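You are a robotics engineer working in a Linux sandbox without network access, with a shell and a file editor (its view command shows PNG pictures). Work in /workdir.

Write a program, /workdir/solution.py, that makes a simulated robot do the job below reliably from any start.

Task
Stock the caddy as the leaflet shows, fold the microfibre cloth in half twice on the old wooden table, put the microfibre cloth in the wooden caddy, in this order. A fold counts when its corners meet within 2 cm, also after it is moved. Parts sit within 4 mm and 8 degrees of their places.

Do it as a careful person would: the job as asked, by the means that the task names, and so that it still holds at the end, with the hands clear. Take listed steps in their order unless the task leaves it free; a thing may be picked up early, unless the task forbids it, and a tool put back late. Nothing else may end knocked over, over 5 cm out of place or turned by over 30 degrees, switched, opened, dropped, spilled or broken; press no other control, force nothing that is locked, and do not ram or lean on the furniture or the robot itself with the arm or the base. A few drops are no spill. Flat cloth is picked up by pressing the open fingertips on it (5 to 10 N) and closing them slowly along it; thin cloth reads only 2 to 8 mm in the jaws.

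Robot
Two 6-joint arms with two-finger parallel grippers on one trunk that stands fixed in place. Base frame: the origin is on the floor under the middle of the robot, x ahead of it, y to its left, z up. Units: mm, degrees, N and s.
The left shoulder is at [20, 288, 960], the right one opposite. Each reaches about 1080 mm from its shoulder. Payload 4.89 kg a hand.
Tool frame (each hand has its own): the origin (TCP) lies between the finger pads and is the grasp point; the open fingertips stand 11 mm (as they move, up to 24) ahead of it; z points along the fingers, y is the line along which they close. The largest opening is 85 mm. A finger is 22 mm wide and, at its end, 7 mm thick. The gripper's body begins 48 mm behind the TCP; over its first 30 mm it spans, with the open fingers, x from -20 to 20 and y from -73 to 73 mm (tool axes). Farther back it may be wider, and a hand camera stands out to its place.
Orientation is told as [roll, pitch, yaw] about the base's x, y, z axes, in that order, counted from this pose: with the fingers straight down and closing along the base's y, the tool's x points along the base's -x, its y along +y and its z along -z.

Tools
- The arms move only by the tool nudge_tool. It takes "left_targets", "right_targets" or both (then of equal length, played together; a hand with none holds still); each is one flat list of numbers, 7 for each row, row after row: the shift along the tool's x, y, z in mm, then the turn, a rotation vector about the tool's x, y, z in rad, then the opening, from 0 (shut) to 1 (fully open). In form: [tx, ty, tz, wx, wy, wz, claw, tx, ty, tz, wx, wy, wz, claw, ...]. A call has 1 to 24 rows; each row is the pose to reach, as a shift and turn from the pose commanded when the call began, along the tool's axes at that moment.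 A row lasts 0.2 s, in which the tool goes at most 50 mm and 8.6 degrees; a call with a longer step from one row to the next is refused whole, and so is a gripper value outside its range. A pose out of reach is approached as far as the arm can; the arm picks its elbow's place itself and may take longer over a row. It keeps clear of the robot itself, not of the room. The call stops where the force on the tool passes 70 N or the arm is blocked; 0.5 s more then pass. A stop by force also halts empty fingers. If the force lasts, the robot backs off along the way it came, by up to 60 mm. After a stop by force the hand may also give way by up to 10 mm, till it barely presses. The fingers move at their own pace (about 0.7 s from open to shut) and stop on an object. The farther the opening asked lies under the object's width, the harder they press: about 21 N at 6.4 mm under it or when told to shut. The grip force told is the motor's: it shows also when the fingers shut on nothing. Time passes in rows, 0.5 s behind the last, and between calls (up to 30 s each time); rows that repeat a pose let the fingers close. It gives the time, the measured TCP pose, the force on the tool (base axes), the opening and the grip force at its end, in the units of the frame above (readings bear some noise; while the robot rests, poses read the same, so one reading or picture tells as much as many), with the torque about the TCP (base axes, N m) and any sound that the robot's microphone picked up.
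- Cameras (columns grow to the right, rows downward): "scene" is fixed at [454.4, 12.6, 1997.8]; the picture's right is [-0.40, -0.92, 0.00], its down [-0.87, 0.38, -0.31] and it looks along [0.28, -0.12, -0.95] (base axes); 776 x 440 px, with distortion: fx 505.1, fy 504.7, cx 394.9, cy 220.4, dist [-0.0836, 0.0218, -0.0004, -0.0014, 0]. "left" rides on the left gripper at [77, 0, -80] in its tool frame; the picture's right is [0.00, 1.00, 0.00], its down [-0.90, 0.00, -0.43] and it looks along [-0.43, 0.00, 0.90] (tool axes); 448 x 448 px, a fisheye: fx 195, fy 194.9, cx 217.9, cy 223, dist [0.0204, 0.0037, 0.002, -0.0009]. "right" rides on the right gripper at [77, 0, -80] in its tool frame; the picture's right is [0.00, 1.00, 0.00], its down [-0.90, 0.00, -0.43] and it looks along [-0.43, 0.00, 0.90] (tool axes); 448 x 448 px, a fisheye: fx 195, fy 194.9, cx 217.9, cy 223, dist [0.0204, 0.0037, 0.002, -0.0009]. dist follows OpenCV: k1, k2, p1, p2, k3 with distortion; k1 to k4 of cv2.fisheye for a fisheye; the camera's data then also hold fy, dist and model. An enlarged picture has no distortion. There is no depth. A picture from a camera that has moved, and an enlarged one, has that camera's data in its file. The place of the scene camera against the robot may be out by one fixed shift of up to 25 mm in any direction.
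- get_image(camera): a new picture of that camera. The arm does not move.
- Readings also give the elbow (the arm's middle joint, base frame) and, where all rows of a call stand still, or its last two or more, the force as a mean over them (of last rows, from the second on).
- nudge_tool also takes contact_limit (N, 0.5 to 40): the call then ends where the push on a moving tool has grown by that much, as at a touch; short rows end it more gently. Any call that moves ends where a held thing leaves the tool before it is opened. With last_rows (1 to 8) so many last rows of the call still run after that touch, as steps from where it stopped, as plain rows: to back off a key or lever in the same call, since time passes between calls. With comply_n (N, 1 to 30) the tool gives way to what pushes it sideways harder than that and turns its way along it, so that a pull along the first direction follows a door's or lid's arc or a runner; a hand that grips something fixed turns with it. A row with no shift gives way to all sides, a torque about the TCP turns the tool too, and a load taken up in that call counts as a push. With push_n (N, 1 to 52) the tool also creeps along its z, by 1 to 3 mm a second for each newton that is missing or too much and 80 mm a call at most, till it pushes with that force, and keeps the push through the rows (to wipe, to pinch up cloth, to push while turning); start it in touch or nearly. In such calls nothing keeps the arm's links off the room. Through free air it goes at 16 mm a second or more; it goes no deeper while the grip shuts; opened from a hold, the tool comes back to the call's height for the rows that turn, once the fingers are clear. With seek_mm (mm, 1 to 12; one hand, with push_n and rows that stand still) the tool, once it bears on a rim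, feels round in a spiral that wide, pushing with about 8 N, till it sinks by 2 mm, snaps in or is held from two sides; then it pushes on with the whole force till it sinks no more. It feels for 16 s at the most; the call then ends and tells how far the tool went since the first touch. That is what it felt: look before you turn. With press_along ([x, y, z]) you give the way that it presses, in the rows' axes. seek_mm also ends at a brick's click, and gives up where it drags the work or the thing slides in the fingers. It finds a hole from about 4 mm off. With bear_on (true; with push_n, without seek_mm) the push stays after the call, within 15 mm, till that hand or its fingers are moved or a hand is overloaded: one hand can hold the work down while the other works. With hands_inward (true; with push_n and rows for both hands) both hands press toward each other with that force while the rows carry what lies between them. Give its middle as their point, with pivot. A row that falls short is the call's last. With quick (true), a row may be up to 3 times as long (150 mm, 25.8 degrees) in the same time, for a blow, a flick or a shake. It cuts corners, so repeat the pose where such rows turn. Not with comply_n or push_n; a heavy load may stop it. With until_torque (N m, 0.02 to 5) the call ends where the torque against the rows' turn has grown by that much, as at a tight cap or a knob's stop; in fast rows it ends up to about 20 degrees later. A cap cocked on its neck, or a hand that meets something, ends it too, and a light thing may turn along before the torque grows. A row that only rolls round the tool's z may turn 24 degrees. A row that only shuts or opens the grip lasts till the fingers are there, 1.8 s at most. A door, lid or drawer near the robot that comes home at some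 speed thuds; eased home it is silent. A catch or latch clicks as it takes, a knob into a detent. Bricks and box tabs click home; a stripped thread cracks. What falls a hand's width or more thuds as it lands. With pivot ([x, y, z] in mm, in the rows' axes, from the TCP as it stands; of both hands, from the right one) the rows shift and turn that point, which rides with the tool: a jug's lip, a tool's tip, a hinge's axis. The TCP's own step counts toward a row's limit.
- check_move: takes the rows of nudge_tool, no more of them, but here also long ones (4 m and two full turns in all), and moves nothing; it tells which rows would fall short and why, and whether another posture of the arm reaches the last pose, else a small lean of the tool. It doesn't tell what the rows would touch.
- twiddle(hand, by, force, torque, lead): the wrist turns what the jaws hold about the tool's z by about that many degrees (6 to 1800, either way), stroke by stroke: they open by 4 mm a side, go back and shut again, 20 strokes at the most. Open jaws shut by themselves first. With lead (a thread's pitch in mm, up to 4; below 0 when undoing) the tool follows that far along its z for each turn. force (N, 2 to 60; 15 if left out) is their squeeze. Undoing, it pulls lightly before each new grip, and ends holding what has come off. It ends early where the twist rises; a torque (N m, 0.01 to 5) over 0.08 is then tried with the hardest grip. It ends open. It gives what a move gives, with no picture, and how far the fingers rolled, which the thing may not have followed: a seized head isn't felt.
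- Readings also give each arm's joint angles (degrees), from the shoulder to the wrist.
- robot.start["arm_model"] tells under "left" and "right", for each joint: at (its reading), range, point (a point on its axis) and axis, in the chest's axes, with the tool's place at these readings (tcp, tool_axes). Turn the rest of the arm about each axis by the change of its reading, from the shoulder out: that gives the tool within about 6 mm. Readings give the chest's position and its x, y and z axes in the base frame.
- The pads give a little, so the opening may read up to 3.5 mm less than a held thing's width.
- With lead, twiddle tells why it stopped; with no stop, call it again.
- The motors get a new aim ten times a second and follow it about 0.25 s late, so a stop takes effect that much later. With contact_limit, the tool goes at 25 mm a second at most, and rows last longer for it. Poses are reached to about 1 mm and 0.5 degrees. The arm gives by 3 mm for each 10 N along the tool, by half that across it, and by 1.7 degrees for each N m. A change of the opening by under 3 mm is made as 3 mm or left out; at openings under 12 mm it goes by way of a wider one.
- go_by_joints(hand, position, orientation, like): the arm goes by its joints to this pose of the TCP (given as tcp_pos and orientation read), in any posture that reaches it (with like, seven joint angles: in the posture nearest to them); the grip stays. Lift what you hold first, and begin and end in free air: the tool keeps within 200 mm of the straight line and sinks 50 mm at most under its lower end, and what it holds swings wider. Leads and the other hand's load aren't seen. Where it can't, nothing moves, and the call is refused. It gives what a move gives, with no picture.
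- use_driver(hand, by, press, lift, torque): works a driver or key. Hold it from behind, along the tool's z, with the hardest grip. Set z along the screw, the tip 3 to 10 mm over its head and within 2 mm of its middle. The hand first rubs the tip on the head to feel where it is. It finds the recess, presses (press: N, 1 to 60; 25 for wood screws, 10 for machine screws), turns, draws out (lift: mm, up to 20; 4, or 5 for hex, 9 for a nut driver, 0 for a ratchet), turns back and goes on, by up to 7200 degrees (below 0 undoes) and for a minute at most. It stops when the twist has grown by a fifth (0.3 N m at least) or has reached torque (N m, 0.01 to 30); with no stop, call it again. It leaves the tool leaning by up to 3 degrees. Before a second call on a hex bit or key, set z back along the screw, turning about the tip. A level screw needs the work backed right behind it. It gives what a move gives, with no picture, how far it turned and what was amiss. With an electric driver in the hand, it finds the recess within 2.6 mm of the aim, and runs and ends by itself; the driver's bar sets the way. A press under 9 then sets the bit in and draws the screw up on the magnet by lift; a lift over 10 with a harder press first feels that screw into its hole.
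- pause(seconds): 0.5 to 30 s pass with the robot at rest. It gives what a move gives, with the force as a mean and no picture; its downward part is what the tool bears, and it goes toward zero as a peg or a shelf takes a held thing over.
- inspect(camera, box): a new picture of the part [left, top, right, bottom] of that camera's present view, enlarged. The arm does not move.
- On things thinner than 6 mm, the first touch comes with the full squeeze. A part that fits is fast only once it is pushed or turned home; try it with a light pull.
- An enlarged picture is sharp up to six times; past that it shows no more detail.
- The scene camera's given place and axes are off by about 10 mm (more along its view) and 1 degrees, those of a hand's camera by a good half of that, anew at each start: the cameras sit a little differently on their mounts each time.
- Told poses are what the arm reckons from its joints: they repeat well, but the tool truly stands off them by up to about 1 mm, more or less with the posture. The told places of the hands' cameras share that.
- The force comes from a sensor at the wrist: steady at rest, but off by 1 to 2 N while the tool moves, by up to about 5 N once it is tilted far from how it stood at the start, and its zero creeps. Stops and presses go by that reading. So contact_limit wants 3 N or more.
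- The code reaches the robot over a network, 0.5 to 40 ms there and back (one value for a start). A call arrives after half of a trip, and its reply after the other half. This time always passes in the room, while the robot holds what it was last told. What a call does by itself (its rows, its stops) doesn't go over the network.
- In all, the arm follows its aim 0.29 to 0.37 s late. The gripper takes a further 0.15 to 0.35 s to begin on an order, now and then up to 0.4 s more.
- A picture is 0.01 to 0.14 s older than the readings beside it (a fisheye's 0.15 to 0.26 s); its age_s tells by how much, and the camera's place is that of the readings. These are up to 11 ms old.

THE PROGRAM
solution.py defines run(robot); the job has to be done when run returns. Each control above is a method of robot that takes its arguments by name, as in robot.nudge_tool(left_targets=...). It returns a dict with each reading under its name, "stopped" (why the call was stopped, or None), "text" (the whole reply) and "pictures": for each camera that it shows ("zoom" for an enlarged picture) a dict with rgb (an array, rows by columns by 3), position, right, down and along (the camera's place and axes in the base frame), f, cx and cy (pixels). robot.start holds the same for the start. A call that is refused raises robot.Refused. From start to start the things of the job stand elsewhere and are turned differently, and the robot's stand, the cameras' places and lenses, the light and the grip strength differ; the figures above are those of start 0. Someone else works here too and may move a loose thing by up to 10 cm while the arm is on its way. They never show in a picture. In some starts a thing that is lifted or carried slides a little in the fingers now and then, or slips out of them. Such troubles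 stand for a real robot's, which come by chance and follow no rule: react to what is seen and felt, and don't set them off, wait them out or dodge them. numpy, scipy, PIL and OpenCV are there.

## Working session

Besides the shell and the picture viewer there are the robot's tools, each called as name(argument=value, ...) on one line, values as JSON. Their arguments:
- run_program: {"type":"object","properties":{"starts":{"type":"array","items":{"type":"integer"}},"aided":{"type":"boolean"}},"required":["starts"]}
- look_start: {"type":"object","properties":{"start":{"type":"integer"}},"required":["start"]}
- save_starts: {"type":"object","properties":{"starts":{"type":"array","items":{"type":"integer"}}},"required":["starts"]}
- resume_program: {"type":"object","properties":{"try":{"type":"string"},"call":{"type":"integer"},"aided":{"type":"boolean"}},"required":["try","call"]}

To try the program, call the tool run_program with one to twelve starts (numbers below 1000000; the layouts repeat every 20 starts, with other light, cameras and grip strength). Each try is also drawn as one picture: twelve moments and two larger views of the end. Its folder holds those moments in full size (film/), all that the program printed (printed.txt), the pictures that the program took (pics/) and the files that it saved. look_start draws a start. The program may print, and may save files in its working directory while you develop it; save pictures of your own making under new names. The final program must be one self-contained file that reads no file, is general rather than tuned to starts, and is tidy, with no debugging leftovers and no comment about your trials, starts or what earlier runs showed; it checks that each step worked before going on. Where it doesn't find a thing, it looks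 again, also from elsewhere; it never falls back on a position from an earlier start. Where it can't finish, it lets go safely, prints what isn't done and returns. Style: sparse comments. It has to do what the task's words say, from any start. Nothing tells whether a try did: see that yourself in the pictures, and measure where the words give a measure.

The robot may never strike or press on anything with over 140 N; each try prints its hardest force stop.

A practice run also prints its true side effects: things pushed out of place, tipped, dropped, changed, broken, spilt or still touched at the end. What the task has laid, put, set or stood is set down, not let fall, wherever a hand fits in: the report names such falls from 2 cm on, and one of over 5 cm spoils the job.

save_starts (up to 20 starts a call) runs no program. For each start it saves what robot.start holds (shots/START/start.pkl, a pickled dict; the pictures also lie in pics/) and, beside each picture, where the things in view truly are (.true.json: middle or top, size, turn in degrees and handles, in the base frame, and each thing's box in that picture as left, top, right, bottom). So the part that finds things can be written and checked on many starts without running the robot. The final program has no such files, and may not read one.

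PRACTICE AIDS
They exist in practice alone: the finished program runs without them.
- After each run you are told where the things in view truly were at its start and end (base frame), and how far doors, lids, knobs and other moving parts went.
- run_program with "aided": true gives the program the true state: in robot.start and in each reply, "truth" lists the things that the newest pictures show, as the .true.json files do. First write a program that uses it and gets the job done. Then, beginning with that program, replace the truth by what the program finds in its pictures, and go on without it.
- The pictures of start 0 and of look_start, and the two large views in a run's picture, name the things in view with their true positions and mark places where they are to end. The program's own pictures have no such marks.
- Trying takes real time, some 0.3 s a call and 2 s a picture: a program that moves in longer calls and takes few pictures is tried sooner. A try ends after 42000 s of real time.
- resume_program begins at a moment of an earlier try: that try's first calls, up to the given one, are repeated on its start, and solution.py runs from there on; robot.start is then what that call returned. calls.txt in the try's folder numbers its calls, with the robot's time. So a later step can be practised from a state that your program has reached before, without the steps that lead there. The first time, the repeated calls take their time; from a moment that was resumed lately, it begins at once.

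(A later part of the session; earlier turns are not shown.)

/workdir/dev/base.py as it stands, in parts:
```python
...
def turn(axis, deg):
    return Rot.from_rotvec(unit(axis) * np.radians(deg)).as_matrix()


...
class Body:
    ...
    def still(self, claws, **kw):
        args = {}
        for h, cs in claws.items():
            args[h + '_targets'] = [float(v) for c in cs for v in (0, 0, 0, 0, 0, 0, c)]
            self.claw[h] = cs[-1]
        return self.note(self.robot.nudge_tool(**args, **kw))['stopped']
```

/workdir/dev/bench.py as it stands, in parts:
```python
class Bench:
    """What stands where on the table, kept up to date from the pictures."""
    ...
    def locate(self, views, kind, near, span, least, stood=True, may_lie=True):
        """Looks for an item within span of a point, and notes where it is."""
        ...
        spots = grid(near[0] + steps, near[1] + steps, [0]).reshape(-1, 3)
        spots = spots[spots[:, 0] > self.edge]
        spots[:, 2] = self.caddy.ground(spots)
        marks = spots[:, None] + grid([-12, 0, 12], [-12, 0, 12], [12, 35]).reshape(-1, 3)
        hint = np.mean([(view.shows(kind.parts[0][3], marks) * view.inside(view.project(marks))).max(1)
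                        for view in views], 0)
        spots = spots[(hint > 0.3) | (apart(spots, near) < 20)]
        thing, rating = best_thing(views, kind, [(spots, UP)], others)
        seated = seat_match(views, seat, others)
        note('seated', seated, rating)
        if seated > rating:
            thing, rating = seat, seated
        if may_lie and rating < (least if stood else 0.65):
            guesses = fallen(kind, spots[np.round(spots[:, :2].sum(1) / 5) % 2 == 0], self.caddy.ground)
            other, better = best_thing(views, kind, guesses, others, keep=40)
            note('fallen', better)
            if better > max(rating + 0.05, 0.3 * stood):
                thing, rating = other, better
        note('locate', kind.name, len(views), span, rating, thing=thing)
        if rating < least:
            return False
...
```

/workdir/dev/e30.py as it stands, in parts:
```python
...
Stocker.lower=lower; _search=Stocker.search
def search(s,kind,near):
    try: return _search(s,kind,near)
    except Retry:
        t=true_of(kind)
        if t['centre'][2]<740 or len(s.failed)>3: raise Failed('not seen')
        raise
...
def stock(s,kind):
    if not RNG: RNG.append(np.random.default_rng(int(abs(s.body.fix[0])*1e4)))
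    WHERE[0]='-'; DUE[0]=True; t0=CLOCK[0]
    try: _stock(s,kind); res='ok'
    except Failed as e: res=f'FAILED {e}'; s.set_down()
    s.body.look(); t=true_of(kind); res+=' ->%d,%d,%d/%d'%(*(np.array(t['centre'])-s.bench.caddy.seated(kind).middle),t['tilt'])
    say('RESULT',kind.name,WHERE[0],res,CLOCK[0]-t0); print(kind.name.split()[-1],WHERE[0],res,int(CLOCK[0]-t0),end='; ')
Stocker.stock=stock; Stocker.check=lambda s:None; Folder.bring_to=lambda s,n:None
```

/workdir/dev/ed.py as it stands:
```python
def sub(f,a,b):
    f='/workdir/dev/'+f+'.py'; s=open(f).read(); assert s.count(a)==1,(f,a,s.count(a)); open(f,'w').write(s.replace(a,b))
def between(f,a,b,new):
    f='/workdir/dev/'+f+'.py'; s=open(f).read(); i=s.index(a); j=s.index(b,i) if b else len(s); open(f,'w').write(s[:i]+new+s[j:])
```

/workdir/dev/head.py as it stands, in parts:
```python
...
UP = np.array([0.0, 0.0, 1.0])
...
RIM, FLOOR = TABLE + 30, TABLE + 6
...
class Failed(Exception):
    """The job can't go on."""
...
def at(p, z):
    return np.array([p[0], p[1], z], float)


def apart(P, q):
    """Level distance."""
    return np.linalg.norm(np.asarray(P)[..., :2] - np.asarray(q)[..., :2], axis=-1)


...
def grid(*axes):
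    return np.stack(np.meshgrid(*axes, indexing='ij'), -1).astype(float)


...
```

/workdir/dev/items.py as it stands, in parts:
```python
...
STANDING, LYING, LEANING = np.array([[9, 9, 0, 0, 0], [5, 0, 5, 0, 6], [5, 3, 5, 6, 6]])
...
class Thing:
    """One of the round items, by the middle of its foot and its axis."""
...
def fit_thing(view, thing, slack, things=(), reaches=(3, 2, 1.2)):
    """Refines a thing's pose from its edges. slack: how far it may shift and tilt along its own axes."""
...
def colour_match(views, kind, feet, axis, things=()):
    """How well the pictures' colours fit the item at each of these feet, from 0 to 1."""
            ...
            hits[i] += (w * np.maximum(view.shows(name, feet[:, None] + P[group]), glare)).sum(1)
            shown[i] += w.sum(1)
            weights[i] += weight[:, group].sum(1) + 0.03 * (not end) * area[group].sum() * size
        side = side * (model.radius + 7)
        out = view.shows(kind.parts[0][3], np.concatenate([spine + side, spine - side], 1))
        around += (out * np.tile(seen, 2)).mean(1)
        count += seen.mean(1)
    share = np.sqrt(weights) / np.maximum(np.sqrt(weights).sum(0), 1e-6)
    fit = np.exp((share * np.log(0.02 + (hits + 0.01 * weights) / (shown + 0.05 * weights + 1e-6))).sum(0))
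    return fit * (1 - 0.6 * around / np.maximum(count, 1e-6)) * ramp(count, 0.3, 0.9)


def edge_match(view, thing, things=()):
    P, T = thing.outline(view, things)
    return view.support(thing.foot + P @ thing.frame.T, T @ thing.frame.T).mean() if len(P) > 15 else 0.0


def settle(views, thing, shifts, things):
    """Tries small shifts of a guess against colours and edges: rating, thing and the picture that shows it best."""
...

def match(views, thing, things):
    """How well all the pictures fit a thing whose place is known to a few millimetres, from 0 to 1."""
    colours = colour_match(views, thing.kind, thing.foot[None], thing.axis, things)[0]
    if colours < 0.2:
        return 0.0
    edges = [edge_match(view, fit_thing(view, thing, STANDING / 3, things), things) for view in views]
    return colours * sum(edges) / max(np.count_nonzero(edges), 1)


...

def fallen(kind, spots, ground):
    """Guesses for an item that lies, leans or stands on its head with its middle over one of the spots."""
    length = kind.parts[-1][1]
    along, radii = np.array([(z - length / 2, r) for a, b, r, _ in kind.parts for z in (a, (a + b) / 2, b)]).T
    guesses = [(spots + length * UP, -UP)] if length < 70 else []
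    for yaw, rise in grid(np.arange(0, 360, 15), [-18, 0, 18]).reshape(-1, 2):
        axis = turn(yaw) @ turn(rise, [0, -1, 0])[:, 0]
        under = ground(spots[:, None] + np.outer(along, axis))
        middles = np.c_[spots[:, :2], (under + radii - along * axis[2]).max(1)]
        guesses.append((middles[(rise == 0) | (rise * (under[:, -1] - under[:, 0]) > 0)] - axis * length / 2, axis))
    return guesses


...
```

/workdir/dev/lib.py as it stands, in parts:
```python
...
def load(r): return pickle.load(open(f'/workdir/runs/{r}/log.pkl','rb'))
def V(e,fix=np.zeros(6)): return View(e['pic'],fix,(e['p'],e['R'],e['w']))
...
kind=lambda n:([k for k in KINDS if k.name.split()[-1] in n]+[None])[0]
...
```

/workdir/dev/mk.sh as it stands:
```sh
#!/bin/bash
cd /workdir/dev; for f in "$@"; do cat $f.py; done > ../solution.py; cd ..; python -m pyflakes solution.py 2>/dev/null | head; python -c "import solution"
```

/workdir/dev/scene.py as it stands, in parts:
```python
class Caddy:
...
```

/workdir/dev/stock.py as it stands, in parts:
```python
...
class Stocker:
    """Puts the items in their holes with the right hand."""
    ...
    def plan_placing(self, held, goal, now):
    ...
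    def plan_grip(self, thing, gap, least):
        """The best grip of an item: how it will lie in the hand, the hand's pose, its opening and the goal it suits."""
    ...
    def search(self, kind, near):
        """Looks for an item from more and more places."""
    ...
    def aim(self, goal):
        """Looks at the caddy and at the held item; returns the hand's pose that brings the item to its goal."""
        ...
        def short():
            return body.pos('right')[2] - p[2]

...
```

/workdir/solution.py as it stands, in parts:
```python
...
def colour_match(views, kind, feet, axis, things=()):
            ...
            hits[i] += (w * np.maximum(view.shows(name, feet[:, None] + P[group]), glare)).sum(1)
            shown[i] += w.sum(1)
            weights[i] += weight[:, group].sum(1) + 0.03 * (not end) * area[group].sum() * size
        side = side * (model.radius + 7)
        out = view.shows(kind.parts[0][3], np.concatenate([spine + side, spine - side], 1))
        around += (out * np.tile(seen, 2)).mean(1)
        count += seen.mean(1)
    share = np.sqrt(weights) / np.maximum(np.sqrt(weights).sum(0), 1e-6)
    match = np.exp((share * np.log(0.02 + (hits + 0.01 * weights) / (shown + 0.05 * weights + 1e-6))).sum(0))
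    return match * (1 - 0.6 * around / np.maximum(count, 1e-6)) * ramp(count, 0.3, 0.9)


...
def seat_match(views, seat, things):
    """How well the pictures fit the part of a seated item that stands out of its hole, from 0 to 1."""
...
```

```bash
cd /workdir && python - <<'E'
exec(open('/workdir/dev/ed.py').read())
between('items','def match(','def fallen(','''def agreement(views, thing, things):
    """How well all the pictures fit a thing whose place is known to a few millimetres, from 0 to 1."""
    edges = [edge_match(view, fit_thing(view, thing, STANDING / 3, things), things) for view in views]
    colours = colour_match(views, thing.kind, thing.foot[None], thing.axis, things)[0]
    return colours * sum(edges) / max(np.count_nonzero(edges), 1)


def above_rim(seat):
    """The part of a seated item that stands out of its hole."""
    sunk = RIM - FLOOR
    parts = [(max(a - sunk, 1.5), b - sunk, *rest) for a, b, *rest in seat.kind.parts]
    return Thing(seat.kind._replace(parts=parts), at(seat.foot, RIM))


def cocked(seat, tilt, yaw, shift):
    """The item as it jams askew in the mouth of its hole."""
    axis = turn(yaw) @ turn(max(tilt, 17), [0, 1, 0]) @ UP
    back = shift + 1.5 + 1.2 * seat.radius * (1 - axis[2])
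    return Thing(seat.kind, at(seat.foot, RIM + (tilt - 48) / 3) - back * turn(yaw)[:, 0], axis)


def in_hole(views, seat, things):
    """The item seated or cocked in its hole, whichever fits the pictures better, and its rating."""
    def rough(pose):
        return sum(settle([view], cocked(seat, *pose), np.zeros((1, 3)), things)[0] for view in views)

    best = max(grid(np.arange(22, 70, 9), np.arange(0, 360, 18), [0]).reshape(-1, 3), key=rough)
    for step in (4, 4, 2, 2, 1):
        best = max(best + step * grid([-1, 0, 1], [-1.3, 0, 1.3], [-0.3, 0, 0.3]).reshape(-1, 3), key=rough)
    seated, askew = (agreement(views, thing, things) for thing in (above_rim(seat), cocked(seat, *best)))
    note('hole', seated, askew)
    return (seat, seated) if seated > askew else (cocked(seat, *best), askew * (askew > 0.5))


''')
sub('items','''    fit = np.exp((share''','''    match = np.exp((share''')
sub('items','''    return fit * (1 - 0.6''','''    return match * (1 - 0.6''')
sub('bench','''        seated = seat_match(views, seat, others)
        note('seated', seated, rating)
        if seated > rating:
            thing, rating = seat, seated
''','''        if (apart(spots, seat.foot) < 30).any():
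            thing, rating = max((thing, rating), in_hole(views, seat, others), key=lambda found: found[1])
''')
E
cat > dev/t_tilt.py <<'E'
import os; os.environ['PARTS']='head geo see items scene body bench stock'
exec(open('/workdir/dev/lib.py').read())
N=[]
note=lambda *a,**k:N.append(a)
C=pickle.load(open('/workdir/dev/tilt.pkl','rb'))
body=Body(type('R',(),{'start':pickle.load(open('/workdir/shots/690/start.pkl','rb'))}))
for i,c in list(enumerate(C))[int(sys.argv[1])::2]:
    t=c['truth']; k=kind(c['kind']); b=Bench(body); b.caddy=Caddy(c['caddy']); b.edge=430; b.leaflet=np.array([[1500,0,750.]]); seat=b.caddy.seated(k)
    line='%2d %-6s %3d'%(i,k.name.split()[-1],t['tilt']); vs=[V(e,c['fix']) for e in c['views']]
    for views,args in ((vs[:2],(seat.foot,10,0.2)),(vs[2:3],(t['centre'],15,0.22,t['tilt']<10)),(vs[2:4],(seat.foot,450,0.34,False))):
        b.filled=[kind(n) for n in c['filled']]; b.loose={}
        t0=time.time(); ok=b.locate(views,k,*args); dt=time.time()-t0; th=b.loose.get(k,seat)
        line+=' | %-5s %2d tilt %3d err %4.1f %4.1fs'%('-' if not ok else 'SEAT' if k in b.filled else 'loose',99*N[-1][-1],np.degrees(np.arccos(th.axis[2])),min(99,np.linalg.norm(th.middle-t['centre'])),dt)
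    if k in b.loose:
        p=Stocker(b).plan_grip(th,16,2.5); line+=' NO GRIP' if p is None else ' goal %d lean %d'%(p[-1],np.degrees(np.arccos(-p[2][2,2])))
    print(line,flush=True)
E
export OMP_NUM_THREADS=1 OPENBLAS_NUM_THREADS=1; (python dev/t_tilt.py 0 > /tmp/a0 & python dev/t_tilt.py 1 > /tmp/a1; wait); sort -k3n /tmp/a0 /tmp/a1
```

```text
 3 bottle   0 | SEAT  64 tilt   0 err  2.2  1.8s | SEAT  23 tilt   0 err  2.2  1.0s | SEAT  60 tilt   0 err  2.2  4.1s
 5 brush    0 | SEAT  59 tilt   0 err  1.1  2.2s | SEAT  23 tilt   0 err  1.1  1.2s | SEAT  51 tilt   0 err  1.1  4.3s
18 tub      0 | loose 72 tilt   0 err  2.1  1.6s | loose 74 tilt  28 err 11.2  0.9s | loose 66 tilt 180 err  2.5  4.7s goal 2 lean 45
30 tub      0 | loose 84 tilt   0 err  1.8  1.7s | loose 71 tilt  23 err 11.6  0.9s | loose 73 tilt   0 err  1.6  1.9s goal 0 lean 0
31 can      0 | SEAT  78 tilt   0 err  1.1  2.1s | SEAT  28 tilt   0 err  1.1  1.1s | SEAT  64 tilt   0 err  1.1  2.4s
32 bottle   0 | SEAT  61 tilt   0 err  1.1  1.9s | SEAT  24 tilt   0 err  1.1  1.0s | SEAT  59 tilt   0 err  1.1  4.4s
35 jar      0 | SEAT  74 tilt   0 err  2.0  2.1s | SEAT  83 tilt   0 err  2.0  1.1s | SEAT  74 tilt   0 err  2.0  2.3s
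44 bottle   0 | SEAT  59 tilt   0 err  1.2  1.9s | SEAT  26 tilt   0 err  1.2  1.0s | SEAT  52 tilt   0 err  1.2  4.2s
 9 bottle   1 | SEAT  61 tilt   0 err  2.2  1.9s | SEAT  22 tilt   0 err  2.2  1.0s | SEAT  55 tilt   0 err  2.2  4.1s
11 brush   16 | -     15 tilt   0 err 20.0  4.2s | -     17 tilt   0 err 20.0  2.3s | loose 42 tilt   0 err 24.7  4.6s goal 1 lean 0
 4 torch   17 | loose 22 tilt   0 err 11.7  1.9s | loose 60 tilt  16 err 15.6  2.0s | loose 37 tilt  90 err 99.0  9.1s goal 0 lean 29
 7 tub     20 | loose 80 tilt  19 err  1.4  1.7s | loose 92 tilt  19 err  1.9  0.9s | loose 88 tilt  20 err  1.6  1.9s goal 1 lean 9
26 bottle  21 | loose 72 tilt  21 err  0.8  2.0s | loose 71 tilt  21 err  1.5  1.0s | loose 73 tilt  19 err  1.9  2.1s goal 1 lean 32
41 jar     23 | loose 75 tilt  24 err  1.5  2.1s | loose 75 tilt  21 err  2.0  1.1s | loose 75 tilt  21 err  2.0  2.4s goal 1 lean 8
14 can     24 | loose 83 tilt  24 err  1.4  1.8s | loose 70 tilt  21 err  1.7  1.0s | loose 83 tilt  22 err  1.6  2.0s goal 1 lean 7
 2 can     25 | loose 68 tilt  25 err  1.7  1.9s | loose 80 tilt  24 err  1.1  1.0s | loose 81 tilt  24 err  1.1  2.3s goal 1 lean 6
36 tub     25 | loose 72 tilt  29 err  2.3  1.6s | loose 91 tilt  24 err  1.5  0.9s | loose 79 tilt  23 err  1.6  1.9s goal 1 lean 6
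38 bottle  26 | loose 69 tilt  25 err  1.7  1.9s | loose 67 tilt  25 err  2.0  1.1s | loose 64 tilt  26 err  1.9  2.2s goal 0 lean 55
17 jar     28 | loose 73 tilt  27 err  1.6  2.1s | loose 81 tilt  24 err  2.5  1.2s | loose 78 tilt  24 err  2.4  2.3s goal 1 lean 6
22 brush   29 | loose 59 tilt  29 err  2.7  2.4s | loose 63 tilt  26 err  1.9  2.4s | loose 63 tilt  26 err  2.2  4.7s goal 0 lean 56
34 brush   29 | -     12 tilt   0 err 25.2  4.0s | loose 57 tilt  27 err  1.6  2.4s | loose 59 tilt  27 err  1.5  4.6s goal 0 lean 32
15 bottle  30 | loose 67 tilt  29 err  1.8  1.7s | loose 75 tilt  29 err  0.9  0.9s | loose 73 tilt  30 err  1.0  1.8s goal 0 lean 1
23 jar     31 | loose 69 tilt  29 err  1.5  2.0s | loose 62 tilt  30 err  1.5  2.1s | loose 71 tilt  29 err  1.5  2.3s goal 0 lean 0
19 can     32 | loose 58 tilt  34 err  1.5  2.0s | loose 70 tilt  29 err  2.4  1.0s | loose 74 tilt  29 err  2.4  2.4s goal 0 lean 2
12 jar     33 | loose 68 tilt  31 err  1.8  2.1s | loose 74 tilt  29 err  1.9  1.1s | loose 79 tilt  29 err  2.6  2.3s goal 0 lean 1
42 tub     35 | loose 72 tilt  37 err  2.0  1.5s | loose 75 tilt  32 err  1.5  0.8s | loose 65 tilt  37 err  1.5  1.7s goal 0 lean 7
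40 brush   36 | loose 62 tilt  34 err  0.8  2.4s | loose 65 tilt  34 err  0.7  1.2s | loose 70 tilt  34 err  0.7  2.6s goal 0 lean 5
 1 tub     37 | loose 61 tilt  37 err  3.0  1.5s | loose 77 tilt  27 err  2.3  0.8s | loose 73 tilt  31 err  2.6  1.8s goal 0 lean 2
13 tub     38 | loose 78 tilt  27 err  2.8  1.5s | loose 78 tilt  30 err  1.7  0.8s | loose 76 tilt  35 err  1.5  2.0s goal 0 lean 5
 0 jar     43 | loose 71 tilt  40 err  2.3  2.1s | loose 74 tilt  39 err  2.9  1.1s | loose 73 tilt  40 err  2.3  2.4s goal 0 lean 10
29 jar     49 | loose 81 tilt  46 err  2.3  2.2s | loose 81 tilt  45 err  2.2  1.1s | loose 76 tilt  45 err  2.2  2.4s goal 0 lean 14
24 tub     51 | loose 77 tilt  50 err  1.2  1.8s | loose 76 tilt  50 err  1.4  0.9s | loose 78 tilt  50 err  1.4  1.9s goal 0 lean 21
 6 jar     65 | loose 66 tilt  63 err  1.9  2.1s | loose 76 tilt  59 err  1.5  1.1s | loose 73 tilt  61 err  2.0  2.5s goal 0 lean 31
16 torch   65 | loose 64 tilt  67 err  6.9  3.0s | loose 71 tilt  67 err  6.5  1.8s | loose 57 tilt  65 err 15.5  9.3s goal 0 lean 5
21 torch   88 | -     13 tilt   0 err 83.5  3.2s | loose 45 tilt 108 err 27.7  1.0s | loose 46 tilt 106 err 25.5  9.1s NO GRIP
27 torch   88 | -     11 tilt   0 err 88.0  3.4s | loose 59 tilt  90 err  0.8  1.1s | loose 59 tilt  90 err  0.8  9.0s goal 0 lean 30
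33 torch   88 | loose 20 tilt   0 err 65.6  2.0s | loose 72 tilt  90 err  1.6  2.0s | loose 70 tilt  90 err  1.6  9.3s NO GRIP
39 torch   88 | loose 33 tilt 108 err 30.4  3.3s | loose 43 tilt  90 err  1.6  1.0s | loose 63 tilt  90 err  1.6 10.2s goal 0 lean 30
45 torch   88 | loose 36 tilt 106 err 64.9  3.2s | loose 66 tilt  90 err  2.6  1.1s | loose 67 tilt  90 err  2.6  8.8s NO GRIP
 8 can     89 | -      0 tilt   0 err 99.0  2.1s | loose 73 tilt  90 err  2.7  1.2s | loose 72 tilt  90 err  2.7  6.7s NO GRIP
20 bottle  90 | -      2 tilt   0 err 99.0  1.9s | loose 56 tilt  90 err  2.6  1.2s | loose 52 tilt  90 err  2.5  4.5s goal 0 lean 40
25 can     90 | -      9 tilt   0 err 47.8  3.6s | loose 77 tilt  90 err  1.0  2.3s | loose 71 tilt  90 err  1.0  6.2s goal 0 lean 30
28 brush   90 | -      7 tilt   0 err 99.0  4.3s | loose 73 tilt  90 err  0.8  1.2s | loose 70 tilt  90 err  1.2  4.8s goal 0 lean 44
37 can     90 | -      8 tilt   0 err 49.1  3.7s | loose 76 tilt  90 err  1.4  1.2s | loose 79 tilt  90 err  1.1  6.6s goal 0 lean 61
43 can     90 | loose 50 tilt  72 err  7.3  2.0s | loose 82 tilt  90 err  1.0  2.1s | loose 78 tilt  90 err  1.0  6.1s goal 0 lean 29
46 brush  105 | -     13 tilt   0 err 81.6  4.2s | loose 80 tilt 105 err  1.9  1.2s | loose 80 tilt 105 err  1.9  4.6s goal 2 lean 15
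10 torch  109 | -     14 tilt   0 err 66.8  3.6s | loose 71 tilt 108 err  4.4  1.1s | loose 48 tilt  90 err 99.0  9.9s goal 0 lean 30
```

```bash
cd /workdir && grep -h "DROPPED" runs/07[23]_*/notes.txt 2>/dev/null | grep "jar\|tub" | cut -c1-140; grep -n "def place" -A58 dev/stock.py; grep -h -A3 "RELEASED grease tub 2,-15" runs/079_start723/notes.txt | head; grep -h "locate grease tub" runs/079_start723/notes.txt | cut -c1-120 | head -20
```

```text
 32    82 DROPPED screw jar from [   1.  -147.3   41.2] to [  70.3 -166.9   -2.9] 89
 47   106 DROPPED grease tub from [ -87.5 -183.6   -9. ] to [ -83.6 -180.4   -4.2] 0
 36    82 DROPPED screw jar from [ -51.6 -121.5   40.8] to [ -44.8 -188.2   -1.2] 89
 83   194 DROPPED grease tub from [123.3  48.6  20.2] to [120.6  66.8  17.8] 42
 31    74 DROPPED screw jar from [ -63.9 -104.9   20. ] to [-173.4 -162.9   -2.2] 89
 77   186 DROPPED grease tub from [ 33.4 -48.   19. ] to [-26.9 -47.6  -0.2] 89
 58   143 DROPPED grease tub from [ 52.4 -32.7  20.8] to [ 66.6 -34.6  26.4] 0
 33    75 DROPPED screw jar from [ 66.5 -66.6  18.6] to [ 65.3 -67.4  28.9] 0
 73   161 DROPPED grease tub from [143.9   7.8  18.7] to [144.    7.7  24.9] 0
 32    73 DROPPED screw jar from [ -82.3 -120.6   19.7] to [-153.7 -167.    -2.1] 89
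 75   182 DROPPED grease tub from [122.6  46.4  21.3] to [119.8  64.1  16.9] 55
253:    def place(self, goal):
254-        """Brings the held item to its goal and lets go of it there."""
255-        bench, body, kind = self.bench, self.body, self.held.kind
256-        found, (_, p, R) = False, self.plan_placing(self.held, self.goals(kind)[goal], self.pose()[1])
257-        for _ in range(18):
258-            here = self.pose()[0]
259-            if p is None and goal == 2:
260-                raise Retry('there is no room for the hand')
261-            if p is None:
262-                goal += 1
263-            elif max(way('right', *self.pose(), at(p, here[2]), R)[1:]) > 9:
264-                self.travel(p, R)
265-            elif not found:
266-                self.move((at(here, min(here[2] + 30, p[2] + 130)),), step=10, hold=2)
267-            elif self.lower(p, R, goal == 0):
268-                break
269-            found, p, R = self.aim(goal)
270-        else:
271-            raise Retry('it would not go in')
272-        thing, self.held = self.carried()[0], None
273-        self.set_down()
274-        if goal == 0 and thing.foot[2] < FLOOR + 5:
275-            bench.filled.append(kind)
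276-        else:
277-            view = body.look()
278-            bench.follow_caddy(view, [thing])
279-            bench.locate([view], kind, thing.middle, 15, 0.22, thing.stands)
280-
281-    def lower(self, p, R, hole):
282-        """Lowers the held item till it touches; tells whether it is down."""
283-        body = self.body
284-
285-        def short():
286-            return body.pos('right')[2] - p[2]
287-
288-        self.move((at(p, body.pos('right')[2]), R), hold=2)
289-        self.move((p - 6 * UP,), contact_limit=4)
290-        note('lower', short(), body.read['right_contact_force'])
291-        if hole and 8 < short() < 34:
292-            self.move((p - 2 * UP,), step=2, contact_limit=10)
293-            note('again', body.pos('right') - p, body.read['right_contact_force'])
294-        if hole and 8 < short() < 34:
295-            body.still({'right': [0, 0]}, push_n=8, seek_mm=5, press_along=(-UP @ R).tolist())
296-            note('seek', body.pos('right') - p, body.read['right_contact_force'])
297-        if short() < (8 if hole else 17):
298-            return True
299-        self.move((body.pos('right') + max(25, RIM - FLOOR + 25 - short()) * UP,), step=10, hold=2)
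300-        return False
301-
302-    def rise(self):
303-        p, R = self.pose()
304-        self.move((at(p, max(p[2], ABOVE_ALL + underhang(R, 0))),), step=25)
305-
306-    def set_down(self):
307-        """Lowers what the hand still holds till it bears on something, lets go and rises."""
308-        if self.held:
309-            self.held = None
310-            self.move((self.body.pos('right') - 200 * UP,), contact_limit=4)
311-        self.body.still({'right': [min(1, (self.body.width('right') + 10) / 85)] * 5})
 91   195 RELEASED grease tub 2,-15,24/0
 92   198 RETRY grease tub released
 96   202 caddy 0.76 [ 666.1 -180.5   -2.4  779.9] err [-0.9  0.5 -0.4]
 98   206 caddy 0.75 [ 665.8 -180.2   -2.3  779.9] err [-1.2  0.8 -0.3]
 14    26 locate grease tub 6 380 0.82 [ 529.  -408.8  776. ] tilt 0.00 err [-2.  -1.8  0. ] 0
 68   146 locate grease tub 1 15 0.88 [ 529.9 -405.5  776. ] tilt 0.00 err [-1.1  1.5  0. ] 0
 70   151 locate grease tub 1 15 0.80 [ 529.5 -405.3  776. ] tilt 0.00 err [-1.5  1.7  0. ] 0
 98   206 locate grease tub 2 450 0.67 [ 790.7 -139.9  806. ] tilt 180.00 err [-1.3  2.1  0. ] 0
100   218 locate grease tub 1 15 0.77 [ 790.7 -140.5  806. ] tilt 0.00 err [-1.3  1.5  0. ] 0
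103   224 locate grease tub 1 15 0.77 [ 790.4 -140.5  806. ] tilt 0.00 err [-1.6  1.5  0. ] 0
105   227 locate grease tub 1 15 0.75 [ 790.6 -140.3  806. ] tilt 0.00 err [-1.4  1.7  0. ] 0
```

```bash
cd /workdir && python - <<'E'
exec(open('/workdir/dev/ed.py').read())
sub('stock','''        found, (_, p, R) = False, self.plan_placing(''','''        found, misses, (_, p, R) = False, 0, self.plan_placing(''')
sub('stock','''                break
            found, p, R = self.aim(goal)
''','''                break
            else:
                misses += 1
                goal += goal == 0 and misses > 1
            found, p, R = self.aim(goal)
''')
sub('stock','''        if hole and 8 < short() < 34:
            body.still(''','''        if hole and 8 < short() < 28:
            body.still(''')
sub('e30','''end='; ')
Stocker''','''end='; ')
    if 'FAILED' in res: raise Failed('test ends')
Stocker''')
sub('e30',''' Stocker.check=lambda s:None;''','')
sub('e30','''def search(s,kind,near):
''','''def search(s,kind,near):
    if len(s.failed)>7: raise Failed('too many')
''')
E
rm runs/079_start72*/log.pkl
dev/mk.sh head geo see items scene body bench stock fold main spy opt e12 e30
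```

```text
(no output)
```

run_program(starts=[728,729,730,731,732,733,734,735], aided=true)

```text
start 728: the program ran to its end; ended at 634 s after 272 calls; force stops 0; side effects: none; picture: runs/080_start728/film.png
truly, at the start (base frame, mm): wooden caddy middle [687.0, -43.0, 765.0], turned -90.0 degrees; orange screw jar middle [584.0, -208.0, 780.0], turned 5.0 degrees; green grease tub middle [775.0, -261.0, 776.0], turned -66.0 degrees; blue cleaner can middle [899.0, -132.0, 806.0], turned -12.0 degrees; yellow oil bottle middle [995.0, -226.0, 801.0], turned -85.0 degrees; small black torch middle [900.0, -206.0, 809.0], turned -12.0 degrees; red round brush middle [700.0, -234.0, 803.0], turned -113.0 degrees; microfibre cloth middle [721.0, 296.0, 753.0], its own corners [[572.0, 480.0, 754.0], [540.0, 158.0, 753.0], [860.0, 119.0, 754.0], [893.0, 441.0, 753.0]], 100% lying open; old wooden table top [890.0, 300.0, 750.0], turned -90.0 degrees; wooden caddy top [633.0, -42.0, 756.0], turned -90.0 degrees
truly, at the end (base frame, mm): wooden caddy middle [688.0, -43.0, 765.0], turned -90.0 degrees; orange screw jar middle [807.0, -103.0, 786.0], turned 11.0 degrees; green grease tub middle [810.0, 14.0, 782.0], turned -65.0 degrees; blue cleaner can middle [763.0, -43.0, 812.0], turned 11.0 degrees; yellow oil bottle middle [756.0, -119.0, 807.0], turned -123.0 degrees; small black torch middle [785.0, -68.0, 794.0], turned -57.0 degrees; red round brush middle [700.0, -234.0, 803.0], turned -113.0 degrees; microfibre cloth middle [721.0, 296.0, 753.0], its own corners [[572.0, 480.0, 754.0], [540.0, 158.0, 753.0], [860.0, 119.0, 754.0], [893.0, 441.0, 753.0]], 100% lying open; old wooden table top [890.0, 300.0, 750.0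], turned -90.0 degrees; wooden caddy top [633.0, -42.0, 756.0], turned -90.0 degrees; leaflet middle [1077.0, 83.0, 883.0], turned -81.0 degrees; vice jaw middle [490.0, 780.0, 820.0], slid to 0.0 (shut 0.0, open 80.0); vice screw bar middle [415.0, 780.0, 796.0], turned to 0.0 degrees (shut 0.0, open 200.0)
truly, parts that move: vice jaw slides from 0 (shut) to 80 (open) mm: 0 at the start, 0 to 0 on the way, 0 at the end; vice screw bar turns from 0 (shut) to 200 (open) degrees: 0 at the start, 0 to 0 on the way, 0 at the end
jar 0,7,13/37 ok ->-1,-2,0/0 118; tub 13,2,24/0 ok ->0,-2,0/0 90; can 9,20,11/31 ok ->0,-2,0/0 81; bottle -2,-1,0/0 ok ->0,-1,0/0 59; torch -41,-27,-20/88 FAILED too many ->-41,-26,-20/88 255; Stopped at putting the torch in its hole: test ends. Not done: putting the torch in its hole, putting the brush in its hole, checking the stocked caddy, the first fold, the second fold, putting the cloth in the caddy
540,158,753 893,441,753 572,480,754 860,119,754 max461

start 729: the program ran to its end; ended at 1156 s after 508 calls; force stops 0; side effects: none; picture: runs/080_start729/film.png
truly, at the start (base frame, mm): wooden caddy middle [632.0, -158.0, 765.0], turned -90.0 degrees; orange screw jar middle [568.0, -312.0, 780.0], turned -98.0 degrees; green grease tub middle [712.0, -386.0, 776.0], turned 70.0 degrees; blue cleaner can middle [868.0, -179.0, 806.0], turned 130.0 degrees; yellow oil bottle middle [847.0, -265.0, 801.0], turned -93.0 degrees; small black torch middle [488.0, -312.0, 809.0], turned 94.0 degrees; red round brush middle [657.0, -316.0, 803.0], turned -118.0 degrees; microfibre cloth middle [659.0, 183.0, 753.0], its own corners [[518.0, 373.0, 754.0], [473.0, 52.0, 753.0], [792.0, 1.0, 754.0], [837.0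, 321.0, 753.0]], 100% lying open; old wooden table top [840.0, 200.0, 750.0], turned -90.0 degrees; wooden caddy top [578.0, -157.0, 756.0], turned -90.0 degrees
truly, at the end (base frame, mm): wooden caddy middle [633.0, -157.0, 765.0], turned -90.0 degrees; orange screw jar middle [753.0, -214.0, 786.0], turned -96.0 degrees; green grease tub middle [755.0, -98.0, 782.0], turned 75.0 degrees; blue cleaner can middle [709.0, -156.0, 812.0], turned 132.0 degrees; yellow oil bottle middle [702.0, -232.0, 807.0], turned -114.0 degrees; small black torch middle [772.0, -155.0, 815.0], turned -25.0 degrees; red round brush middle [702.0, -81.0, 809.0], turned 124.0 degrees; microfibre cloth middle [659.0, 183.0, 753.0], its own corners [[518.0, 373.0, 754.0], [473.0, 52.0, 753.0], [792.0, 1.0, 754.0], [837.0, 321.0, 753.0]], 100% lying open; old wooden table top [840.0, 200.0, 750.0], turned -90.0 degrees; wooden caddy top [578.0, -157.0, 756.0], turned -90.0 degrees; vice jaw middle [440.0, 680.0, 820.0], slid to 0.0 (shut 0.0, open 80.0); vice screw bar middle [365.0, 680.0, 796.0], turned to 0.0 degrees (shut 0.0, open 200.0); leaflet middle [1036.0, 38.0, 883.0], turned -96.0 degrees; tumbler middle [750.0, 550.0, 796.0], turned -90.0 degrees
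truly, parts that move: vice jaw slides from 0 (shut) to 80 (open) mm: 0 at the start, 0 to 0 on the way, 0 at the end; vice screw bar turns from 0 (shut) to 200 (open) degrees: 0 at the start, 0 to 0 on the way, 0 at the end
jar 2,-9,14/33 ok ->0,0,0/0 202; tub -2,-7,15/30 ok ->0,0,0/0 165; can -15,2,13/19 ok ->0,1,0/0 214; bottle -19,-1,13/26 ok ->0,1,0/0 125; torch 131,-2,-49/88 ok ->0,0,0/0 151; brush -9,8,11/16 ok ->0,0,0/0 252; jar - ok ->0,0,0/0 0; tub - ok ->0,0,0/0 0; can - ok ->0,0,0/0 0; bottle - ok ->0,0,0/0 0; torch - ok ->0,0,0/0 0; brush - ok ->0,0,0/0 0; Done: the caddy is stocked, and the cloth lies in it, folded twice.
473,52,753 837,321,753 518,373,754 792,1,754 max462

start 730: the program ran to its end; ended at 1022 s after 438 calls; force stops 0; side effects: none; picture: runs/080_start730/film.png
truly, at the start (base frame, mm): wooden caddy middle [647.0, -142.0, 765.0], turned -94.0 degrees; orange screw jar middle [500.0, -357.0, 780.0], turned 4.0 degrees; green grease tub middle [593.0, -309.0, 776.0], turned -87.0 degrees; blue cleaner can middle [942.0, -284.0, 806.0], turned -117.0 degrees; yellow oil bottle middle [750.0, -327.0, 801.0], turned -107.0 degrees; small black torch middle [821.0, -343.0, 809.0], turned 50.0 degrees; red round brush middle [695.0, -335.0, 803.0], turned -109.0 degrees; microfibre cloth middle [701.0, 159.0, 753.0], its own corners [[510.0, 299.0, 754.0], [561.0, -20.0, 753.0], [880.0, 24.0, 754.0], [831.0, 343.0, 753.0]], 100% lying open; old wooden table top [840.0, 200.0, 750.0], turned -90.0 degrees; wooden caddy top [593.0, -138.0, 756.0], turned -94.0 degrees; tumbler middle [750.0, 550.0, 796.0], turned -90.0 degrees
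truly, at the end (base frame, mm): wooden caddy middle [647.0, -142.0, 765.0], turned -94.0 degrees; orange screw jar middle [762.0, -207.0, 786.0], turned 19.0 degrees; green grease tub middle [772.0, -92.0, 782.0], turned -107.0 degrees; blue cleaner can middle [724.0, -147.0, 812.0], turned -175.0 degrees; yellow oil bottle middle [711.0, -222.0, 807.0], turned -105.0 degrees; small black torch middle [784.0, -149.0, 815.0], turned 30.0 degrees; red round brush middle [721.0, -69.0, 809.0], turned 153.0 degrees; microfibre cloth middle [701.0, 159.0, 753.0], its own corners [[510.0, 299.0, 754.0], [561.0, -20.0, 753.0], [880.0, 24.0, 754.0], [831.0, 343.0, 753.0]], 100% lying open; old wooden table top [840.0, 200.0, 750.0], turned -90.0 degrees; wooden caddy top [593.0, -138.0, 756.0], turned -94.0 degrees; vice jaw middle [440.0, 680.0, 820.0], slid to 0.0 (shut 0.0, open 80.0); vice screw bar middle [365.0, 680.0, 796.0], turned to 0.0 degrees (shut 0.0, open 200.0); leaflet middle [1043.0, 24.0, 883.0], turned -81.0 degrees; tumbler middle [750.0, 550.0, 796.0], turned -90.0 degrees
truly, parts that move: vice jaw slides from 0 (shut) to 80 (open) mm: 0 at the start, 0 to 0 on the way, 0 at the end; vice screw bar turns from 0 (shut) to 200 (open) degrees: 0 at the start, 0 to 0 on the way, 0 at the end
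jar -11,-3,13/53 ok ->0,0,0/0 212; tub 5,4,14/28 ok ->-1,-1,0/0 139; can -114,55,-37/90 ok ->0,-2,0/0 106; bottle -1,-1,0/0 ok ->-1,-1,0/0 51; torch 20,-6,12/24 ok ->-2,0,0/0 172; brush -7,11,12/17 ok ->0,0,0/0 294; jar - ok ->-1,0,0/0 0; tub - ok ->0,-1,0/0 0; can - ok ->0,-1,0/0 0; bottle - ok ->0,-1,0/0 0; torch - ok ->-1,0,0/0 0; brush - ok ->0,0,0/0 0; Done: the caddy is stocked, and the cloth lies in it, folded twice.
561,-20,753 831,343,753 510,299,754 880,24,754 max461

start 731: the program ran to its end; ended at 811 s after 342 calls; force stops 0; side effects: none; picture: runs/080_start731/film.png
truly, at the start (base frame, mm): wooden caddy middle [634.0, -137.0, 765.0], turned -91.0 degrees; orange screw jar middle [497.0, -357.0, 780.0], turned -84.0 degrees; green grease tub middle [939.0, -339.0, 776.0], turned 121.0 degrees; blue cleaner can middle [583.0, -302.0, 806.0], turned 85.0 degrees; yellow oil bottle middle [909.0, -257.0, 801.0], turned 168.0 degrees; small black torch middle [702.0, -299.0, 809.0], turned 6.0 degrees; red round brush middle [758.0, -348.0, 803.0], turned -66.0 degrees; microfibre cloth middle [666.0, 176.0, 753.0], its own corners [[497.0, 341.0, 754.0], [502.0, 18.0, 753.0], [825.0, 17.0, 754.0], [820.0, 340.0, 753.0]], 100% lying open; old wooden table top [840.0, 200.0, 750.0], turned -90.0 degrees; wooden caddy top [580.0, -136.0, 756.0], turned -91.0 degrees; leaflet middle [1034.0, 55.0, 883.0], turned -77.0 degrees; tumbler middle [750.0, 550.0, 796.0], turned -90.0 degrees
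truly, at the end (base frame, mm): wooden caddy middle [643.0, -167.0, 765.0], turned -97.0 degrees; orange screw jar middle [756.0, -239.0, 786.0], turned -22.0 degrees; green grease tub middle [771.0, -123.0, 782.0], turned 125.0 degrees; blue cleaner can middle [754.0, -179.0, 799.0], turned 84.0 degrees; yellow oil bottle middle [909.0, -257.0, 801.0], turned 168.0 degrees; small black torch middle [702.0, -299.0, 809.0], turned 6.0 degrees; red round brush middle [758.0, -348.0, 803.0], turned -66.0 degrees; microfibre cloth middle [666.0, 176.0, 753.0], its own corners [[497.0, 341.0, 754.0], [502.0, 18.0, 753.0], [825.0, 17.0, 754.0], [820.0, 340.0, 753.0]], 100% lying open; old wooden table top [840.0, 200.0, 750.0], turned -90.0 degrees; wooden caddy top [589.0, -161.0, 756.0], turned -97.0 degrees; vice jaw middle [440.0, 680.0, 820.0], slid to 0.0 (shut 0.0, open 80.0); leaflet middle [1034.0, 55.0, 883.0], turned -77.0 degrees; tumbler middle [750.0, 550.0, 796.0], turned -90.0 degrees
truly, parts that move: vice jaw slides from 0 (shut) to 80 (open) mm: 0 at the start, 0 to 0 on the way, 0 at the end; vice screw bar turns from 0 (shut) to 200 (open) degrees: 0 at the start, 0 to 0 on the way, 0 at the end
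jar 7,6,13/51 ok ->0,0,0/0 270; tub -8,-6,15/49 ok ->0,0,0/0 256; can 42,10,-13/90 FAILED too many ->35,-3,-13/90 254; Stopped at putting the cleaner can in its hole: test ends. Not done: putting the cleaner can in its hole, putting the oil bottle in its hole, putting the torch in its hole, putting the brush in its hole, checking the stocked caddy, the first fold, the second fold, putting the cloth in the caddy
502,18,753 820,340,753 497,341,754 825,17,754 max461

start 732: the program ran to its end; ended at 1076 s after 450 calls; force stops 0; side effects: none; picture: runs/080_start732/film.png
truly, at the start (base frame, mm): wooden caddy middle [648.0, -145.0, 765.0], turned -90.0 degrees; orange screw jar middle [537.0, -318.0, 780.0], turned -95.0 degrees; green grease tub middle [591.0, -390.0, 776.0], turned 84.0 degrees; blue cleaner can middle [769.0, -321.0, 806.0], turned -95.0 degrees; yellow oil bottle middle [852.0, -385.0, 801.0], turned 54.0 degrees; small black torch middle [916.0, -261.0, 809.0], turned 33.0 degrees; red round brush middle [648.0, -358.0, 803.0], turned -96.0 degrees; microfibre cloth middle [662.0, 219.0, 753.0], its own corners [[458.0, 340.0, 754.0], [541.0, 27.0, 753.0], [854.0, 103.0, 754.0], [772.0, 416.0, 753.0]], 100% lying open; old wooden table top [840.0, 200.0, 750.0], turned -90.0 degrees; wooden caddy top [594.0, -145.0, 756.0], turned -90.0 degrees
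truly, at the end (base frame, mm): wooden caddy middle [649.0, -145.0, 765.0], turned -90.0 degrees; orange screw jar middle [770.0, -204.0, 786.0], turned -146.0 degrees; green grease tub middle [771.0, -87.0, 782.0], turned 81.0 degrees; blue cleaner can middle [725.0, -145.0, 812.0], turned -68.0 degrees; yellow oil bottle middle [717.0, -221.0, 807.0], turned -58.0 degrees; small black torch middle [787.0, -143.0, 815.0], turned -135.0 degrees; red round brush middle [718.0, -69.0, 809.0], turned -90.0 degrees; microfibre cloth middle [662.0, 219.0, 753.0], its own corners [[458.0, 340.0, 754.0], [541.0, 27.0, 753.0], [854.0, 103.0, 754.0], [772.0, 416.0, 753.0]], 100% lying open; old wooden table top [840.0, 200.0, 750.0], turned -90.0 degrees; wooden caddy top [594.0, -145.0, 756.0], turned -90.0 degrees; vice jaw middle [440.0, 680.0, 820.0], slid to 0.0 (shut 0.0, open 80.0); vice screw bar middle [365.0, 680.0, 796.0], turned to 0.0 degrees (shut 0.0, open 200.0); leaflet middle [997.0, 38.0, 883.0], turned -84.0 degrees; tumbler middle [750.0, 550.0, 796.0], turned -90.0 degrees
truly, parts that move: vice jaw slides from 0 (shut) to 80 (open) mm: 0 at the start, 0 to 0 on the way, 0 at the end; vice screw bar turns from 0 (shut) to 200 (open) degrees: 0 at the start, 0 to 0 on the way, 0 at the end
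jar 0,10,13/38 ok ->0,0,0/0 112; tub -7,5,15/49 ok ->0,0,0/0 96; can -13,16,12/25 ok ->0,0,0/0 83; bottle -2,0,0/0 ok ->-2,0,0/0 54; torch 77,-25,-49/88 ok ->0,1,0/0 586; brush 11,-16,12/26 ok ->0,0,0/0 92; jar - ok ->0,0,0/0 0; tub - ok ->0,0,0/0 0; can - ok ->0,0,0/0 0; bottle - ok ->-1,0,0/0 0; torch - ok ->0,1,0/0 0; brush - ok ->0,0,0/0 0; Done: the caddy is stocked, and the cloth lies in it, folded twice.
541,27,753 772,416,753 458,340,754 854,103,754 max461

start 733: the program ran to its end; ended at 547 s after 268 calls; force stops 0; side effects: none; picture: runs/080_start733/film.png
truly, at the start (base frame, mm): wooden caddy middle [654.0, -130.0, 765.0], turned -90.0 degrees; orange screw jar middle [509.0, -343.0, 780.0], turned 2.0 degrees; green grease tub middle [760.0, -347.0, 776.0], turned 58.0 degrees; blue cleaner can middle [664.0, -295.0, 806.0], turned 161.0 degrees; yellow oil bottle middle [577.0, -340.0, 801.0], turned -41.0 degrees; small black torch middle [907.0, -299.0, 809.0], turned -162.0 degrees; red round brush middle [679.0, -384.0, 803.0], turned -102.0 degrees; microfibre cloth middle [670.0, 184.0, 753.0], its own corners [[496.0, 345.0, 754.0], [510.0, 22.0, 753.0], [833.0, 29.0, 754.0], [820.0, 352.0, 753.0]], 100% lying open; old wooden table top [840.0, 200.0, 750.0], turned -90.0 degrees; wooden caddy top [600.0, -130.0, 756.0], turned -90.0 degrees; leaflet middle [1025.0, 27.0, 883.0], turned -96.0 degrees
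truly, at the end (base frame, mm): wooden caddy middle [641.0, -160.0, 765.0], turned -76.0 degrees; orange screw jar middle [773.0, -188.0, 786.0], turned 0.0 degrees; green grease tub middle [746.0, -74.0, 782.0], turned 46.0 degrees; blue cleaner can middle [715.0, -142.0, 812.0], turned 160.0 degrees; yellow oil bottle middle [727.0, -218.0, 807.0], turned 123.0 degrees; small black torch middle [775.0, -126.0, 815.0], turned -159.0 degrees; red round brush middle [690.0, -70.0, 809.0], turned 154.0 degrees; microfibre cloth middle [670.0, 184.0, 753.0], its own corners [[496.0, 345.0, 754.0], [510.0, 22.0, 753.0], [833.0, 29.0, 754.0], [820.0, 352.0, 753.0]], 100% lying open; old wooden table top [840.0, 200.0, 750.0], turned -90.0 degrees; wooden caddy top [588.0, -173.0, 756.0], turned -76.0 degrees; vice jaw middle [440.0, 680.0, 820.0], slid to 0.0 (shut 0.0, open 80.0); leaflet middle [1025.0, 27.0, 883.0], turned -96.0 degrees; tumbler middle [750.0, 550.0, 796.0], turned -90.0 degrees
truly, parts that move: vice jaw slides from 0 (shut) to 80 (open) mm: 0 at the start, 0 to 0 on the way, 0 at the end; vice screw bar turns from 0 (shut) to 200 (open) degrees: 0 at the start, 0 to 0 on the way, 0 at the end
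jar -4,-15,23/0 ok ->-3,-1,0/0 121; tub -10,2,15/36 ok ->0,0,0/0 100; can -1,0,0/0 ok ->-1,0,0/0 50; bottle -29,-33,-12/90 ok ->0,0,0/0 103; torch 0,0,0/0 ok ->-1,0,0/0 52; brush -1,0,0/0 ok ->-1,0,0/0 69; jar - ok ->0,0,0/0 0; tub - ok ->-1,0,0/0 0; can - ok ->-1,0,0/0 0; bottle - ok ->0,0,0/0 0; torch - ok ->-1,0,0/0 0; brush - ok ->-1,0,0/0 0; Done: the caddy is stocked, and the cloth lies in it, folded twice.
510,22,753 820,352,753 496,345,754 833,29,754 max461

start 734: the program ran to its end; ended at 688 s after 347 calls; force stops 0; side effects: none; picture: runs/080_start734/film.png
truly, at the start (base frame, mm): wooden caddy middle [731.0, -183.0, 765.0], turned -88.0 degrees; orange screw jar middle [677.0, -357.0, 780.0], turned 96.0 degrees; green grease tub middle [588.0, -339.0, 776.0], turned -100.0 degrees; blue cleaner can middle [584.0, -440.0, 806.0], turned -61.0 degrees; yellow oil bottle middle [835.0, -401.0, 801.0], turned -178.0 degrees; small black torch middle [1026.0, -310.0, 809.0], turned 103.0 degrees; red round brush middle [744.0, -370.0, 803.0], turned -79.0 degrees; microfibre cloth middle [796.0, 116.0, 753.0], its own corners [[600.0, 249.0, 754.0], [663.0, -68.0, 753.0], [981.0, -12.0, 754.0], [918.0, 305.0, 753.0]], 100% lying open; old wooden table top [940.0, 150.0, 750.0], turned -90.0 degrees; wooden caddy top [677.0, -185.0, 756.0], turned -88.0 degrees
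truly, at the end (base frame, mm): wooden caddy middle [730.0, -182.0, 765.0], turned -88.0 degrees; orange screw jar middle [852.0, -234.0, 786.0], turned 129.0 degrees; green grease tub middle [851.0, -119.0, 782.0], turned -95.0 degrees; blue cleaner can middle [806.0, -179.0, 812.0], turned -56.0 degrees; yellow oil bottle middle [802.0, -255.0, 807.0], turned -64.0 degrees; small black torch middle [868.0, -175.0, 815.0], turned 109.0 degrees; red round brush middle [797.0, -103.0, 809.0], turned 170.0 degrees; microfibre cloth middle [796.0, 116.0, 753.0], its own corners [[600.0, 249.0, 754.0], [663.0, -68.0, 753.0], [981.0, -12.0, 754.0], [918.0, 305.0, 753.0]], 100% lying open; old wooden table top [940.0, 150.0, 750.0], turned -90.0 degrees; wooden caddy top [676.0, -184.0, 756.0], turned -88.0 degrees; vice jaw middle [540.0, 630.0, 820.0], slid to 0.0 (shut 0.0, open 80.0); vice screw bar middle [465.0, 630.0, 796.0], turned to 0.0 degrees (shut 0.0, open 200.0); leaflet middle [1132.0, 9.0, 883.0], turned -106.0 degrees
truly, parts that move: vice jaw slides from 0 (shut) to 80 (open) mm: 0 at the start, 0 to 0 on the way, 0 at the end; vice screw bar turns from 0 (shut) to 200 (open) degrees: 0 at the start, 0 to 0 on the way, 0 at the end
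jar -8,-4,13/39 ok ->0,0,0/0 160; tub 2,-2,0/0 ok ->2,-2,0/0 59; can 0,-21,12/24 ok ->1,-1,0/0 147; bottle -11,-14,12/23 ok ->1,-1,0/0 145; torch 1,-1,0/0 ok ->1,-1,0/0 53; brush 2,-1,0/0 ok ->2,-1,0/0 68; jar - ok ->1,-1,0/0 0; tub - ok ->2,-2,0/0 0; can - ok ->1,-2,0/0 0; bottle - ok ->1,-2,0/0 0; torch - ok ->1,-1,0/0 0; brush - ok ->2,-2,0/0 0; Done: the caddy is stocked, and the cloth lies in it, folded twice.
663,-68,753 918,305,753 600,249,754 981,-12,754 max461

start 735: the program ran to its end; ended at 714 s after 299 calls; force stops 0; side effects: none; picture: runs/080_start735/film.png
truly, at the start (base frame, mm): wooden caddy middle [641.0, -94.0, 765.0], turned -90.0 degrees; orange screw jar middle [717.0, -315.0, 780.0], turned -166.0 degrees; green grease tub middle [551.0, -256.0, 776.0], turned -145.0 degrees; blue cleaner can middle [724.0, -241.0, 806.0], turned -87.0 degrees; yellow oil bottle middle [836.0, -147.0, 801.0], turned -111.0 degrees; small black torch middle [908.0, -272.0, 809.0], turned 143.0 degrees; red round brush middle [641.0, -284.0, 803.0], turned -82.0 degrees; microfibre cloth middle [658.0, 258.0, 753.0], its own corners [[447.0, 364.0, 754.0], [550.0, 58.0, 753.0], [858.0, 155.0, 754.0], [755.0, 462.0, 753.0]], 100% lying open; old wooden table top [840.0, 250.0, 750.0], turned -90.0 degrees; wooden caddy top [587.0, -94.0, 756.0], turned -90.0 degrees; leaflet middle [1047.0, 67.0, 883.0], turned -81.0 degrees
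truly, at the end (base frame, mm): wooden caddy middle [642.0, -94.0, 765.0], turned -90.0 degrees; orange screw jar middle [762.0, -153.0, 786.0], turned -125.0 degrees; green grease tub middle [764.0, -37.0, 782.0], turned 127.0 degrees; blue cleaner can middle [718.0, -93.0, 812.0], turned -86.0 degrees; yellow oil bottle middle [711.0, -169.0, 807.0], turned -123.0 degrees; small black torch middle [738.0, -120.0, 794.0], turned 116.0 degrees; red round brush middle [641.0, -284.0, 803.0], turned -82.0 degrees; microfibre cloth middle [658.0, 258.0, 753.0], its own corners [[447.0, 364.0, 754.0], [550.0, 58.0, 753.0], [858.0, 155.0, 754.0], [755.0, 462.0, 753.0]], 100% lying open; old wooden table top [840.0, 250.0, 750.0], turned -90.0 degrees; wooden caddy top [587.0, -94.0, 756.0], turned -90.0 degrees; vice jaw middle [440.0, 730.0, 820.0], slid to 0.0 (shut 0.0, open 80.0); leaflet middle [1047.0, 67.0, 883.0], turned -81.0 degrees
truly, parts that move: vice jaw slides from 0 (shut) to 80 (open) mm: 0 at the start, 0 to 0 on the way, 0 at the end; vice screw bar turns from 0 (shut) to 200 (open) degrees: 0 at the start, 0 to 0 on the way, 0 at the end
jar -6,0,13/18 ok ->1,1,0/0 205; tub -6,8,15/43 ok ->0,0,0/0 99; can 10,21,12/28 ok ->0,0,0/0 78; bottle 0,1,0/0 ok ->0,1,0/0 49; torch -42,-25,-20/88 FAILED too many ->-42,-25,-20/88 252; Stopped at putting the torch in its hole: test ends. Not done: putting the torch in its hole, putting the brush in its hole, checking the stocked caddy, the first fold, the second fold, putting the cloth in the caddy
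550,58,753 755,462,753 447,364,754 858,155,754 max461
```

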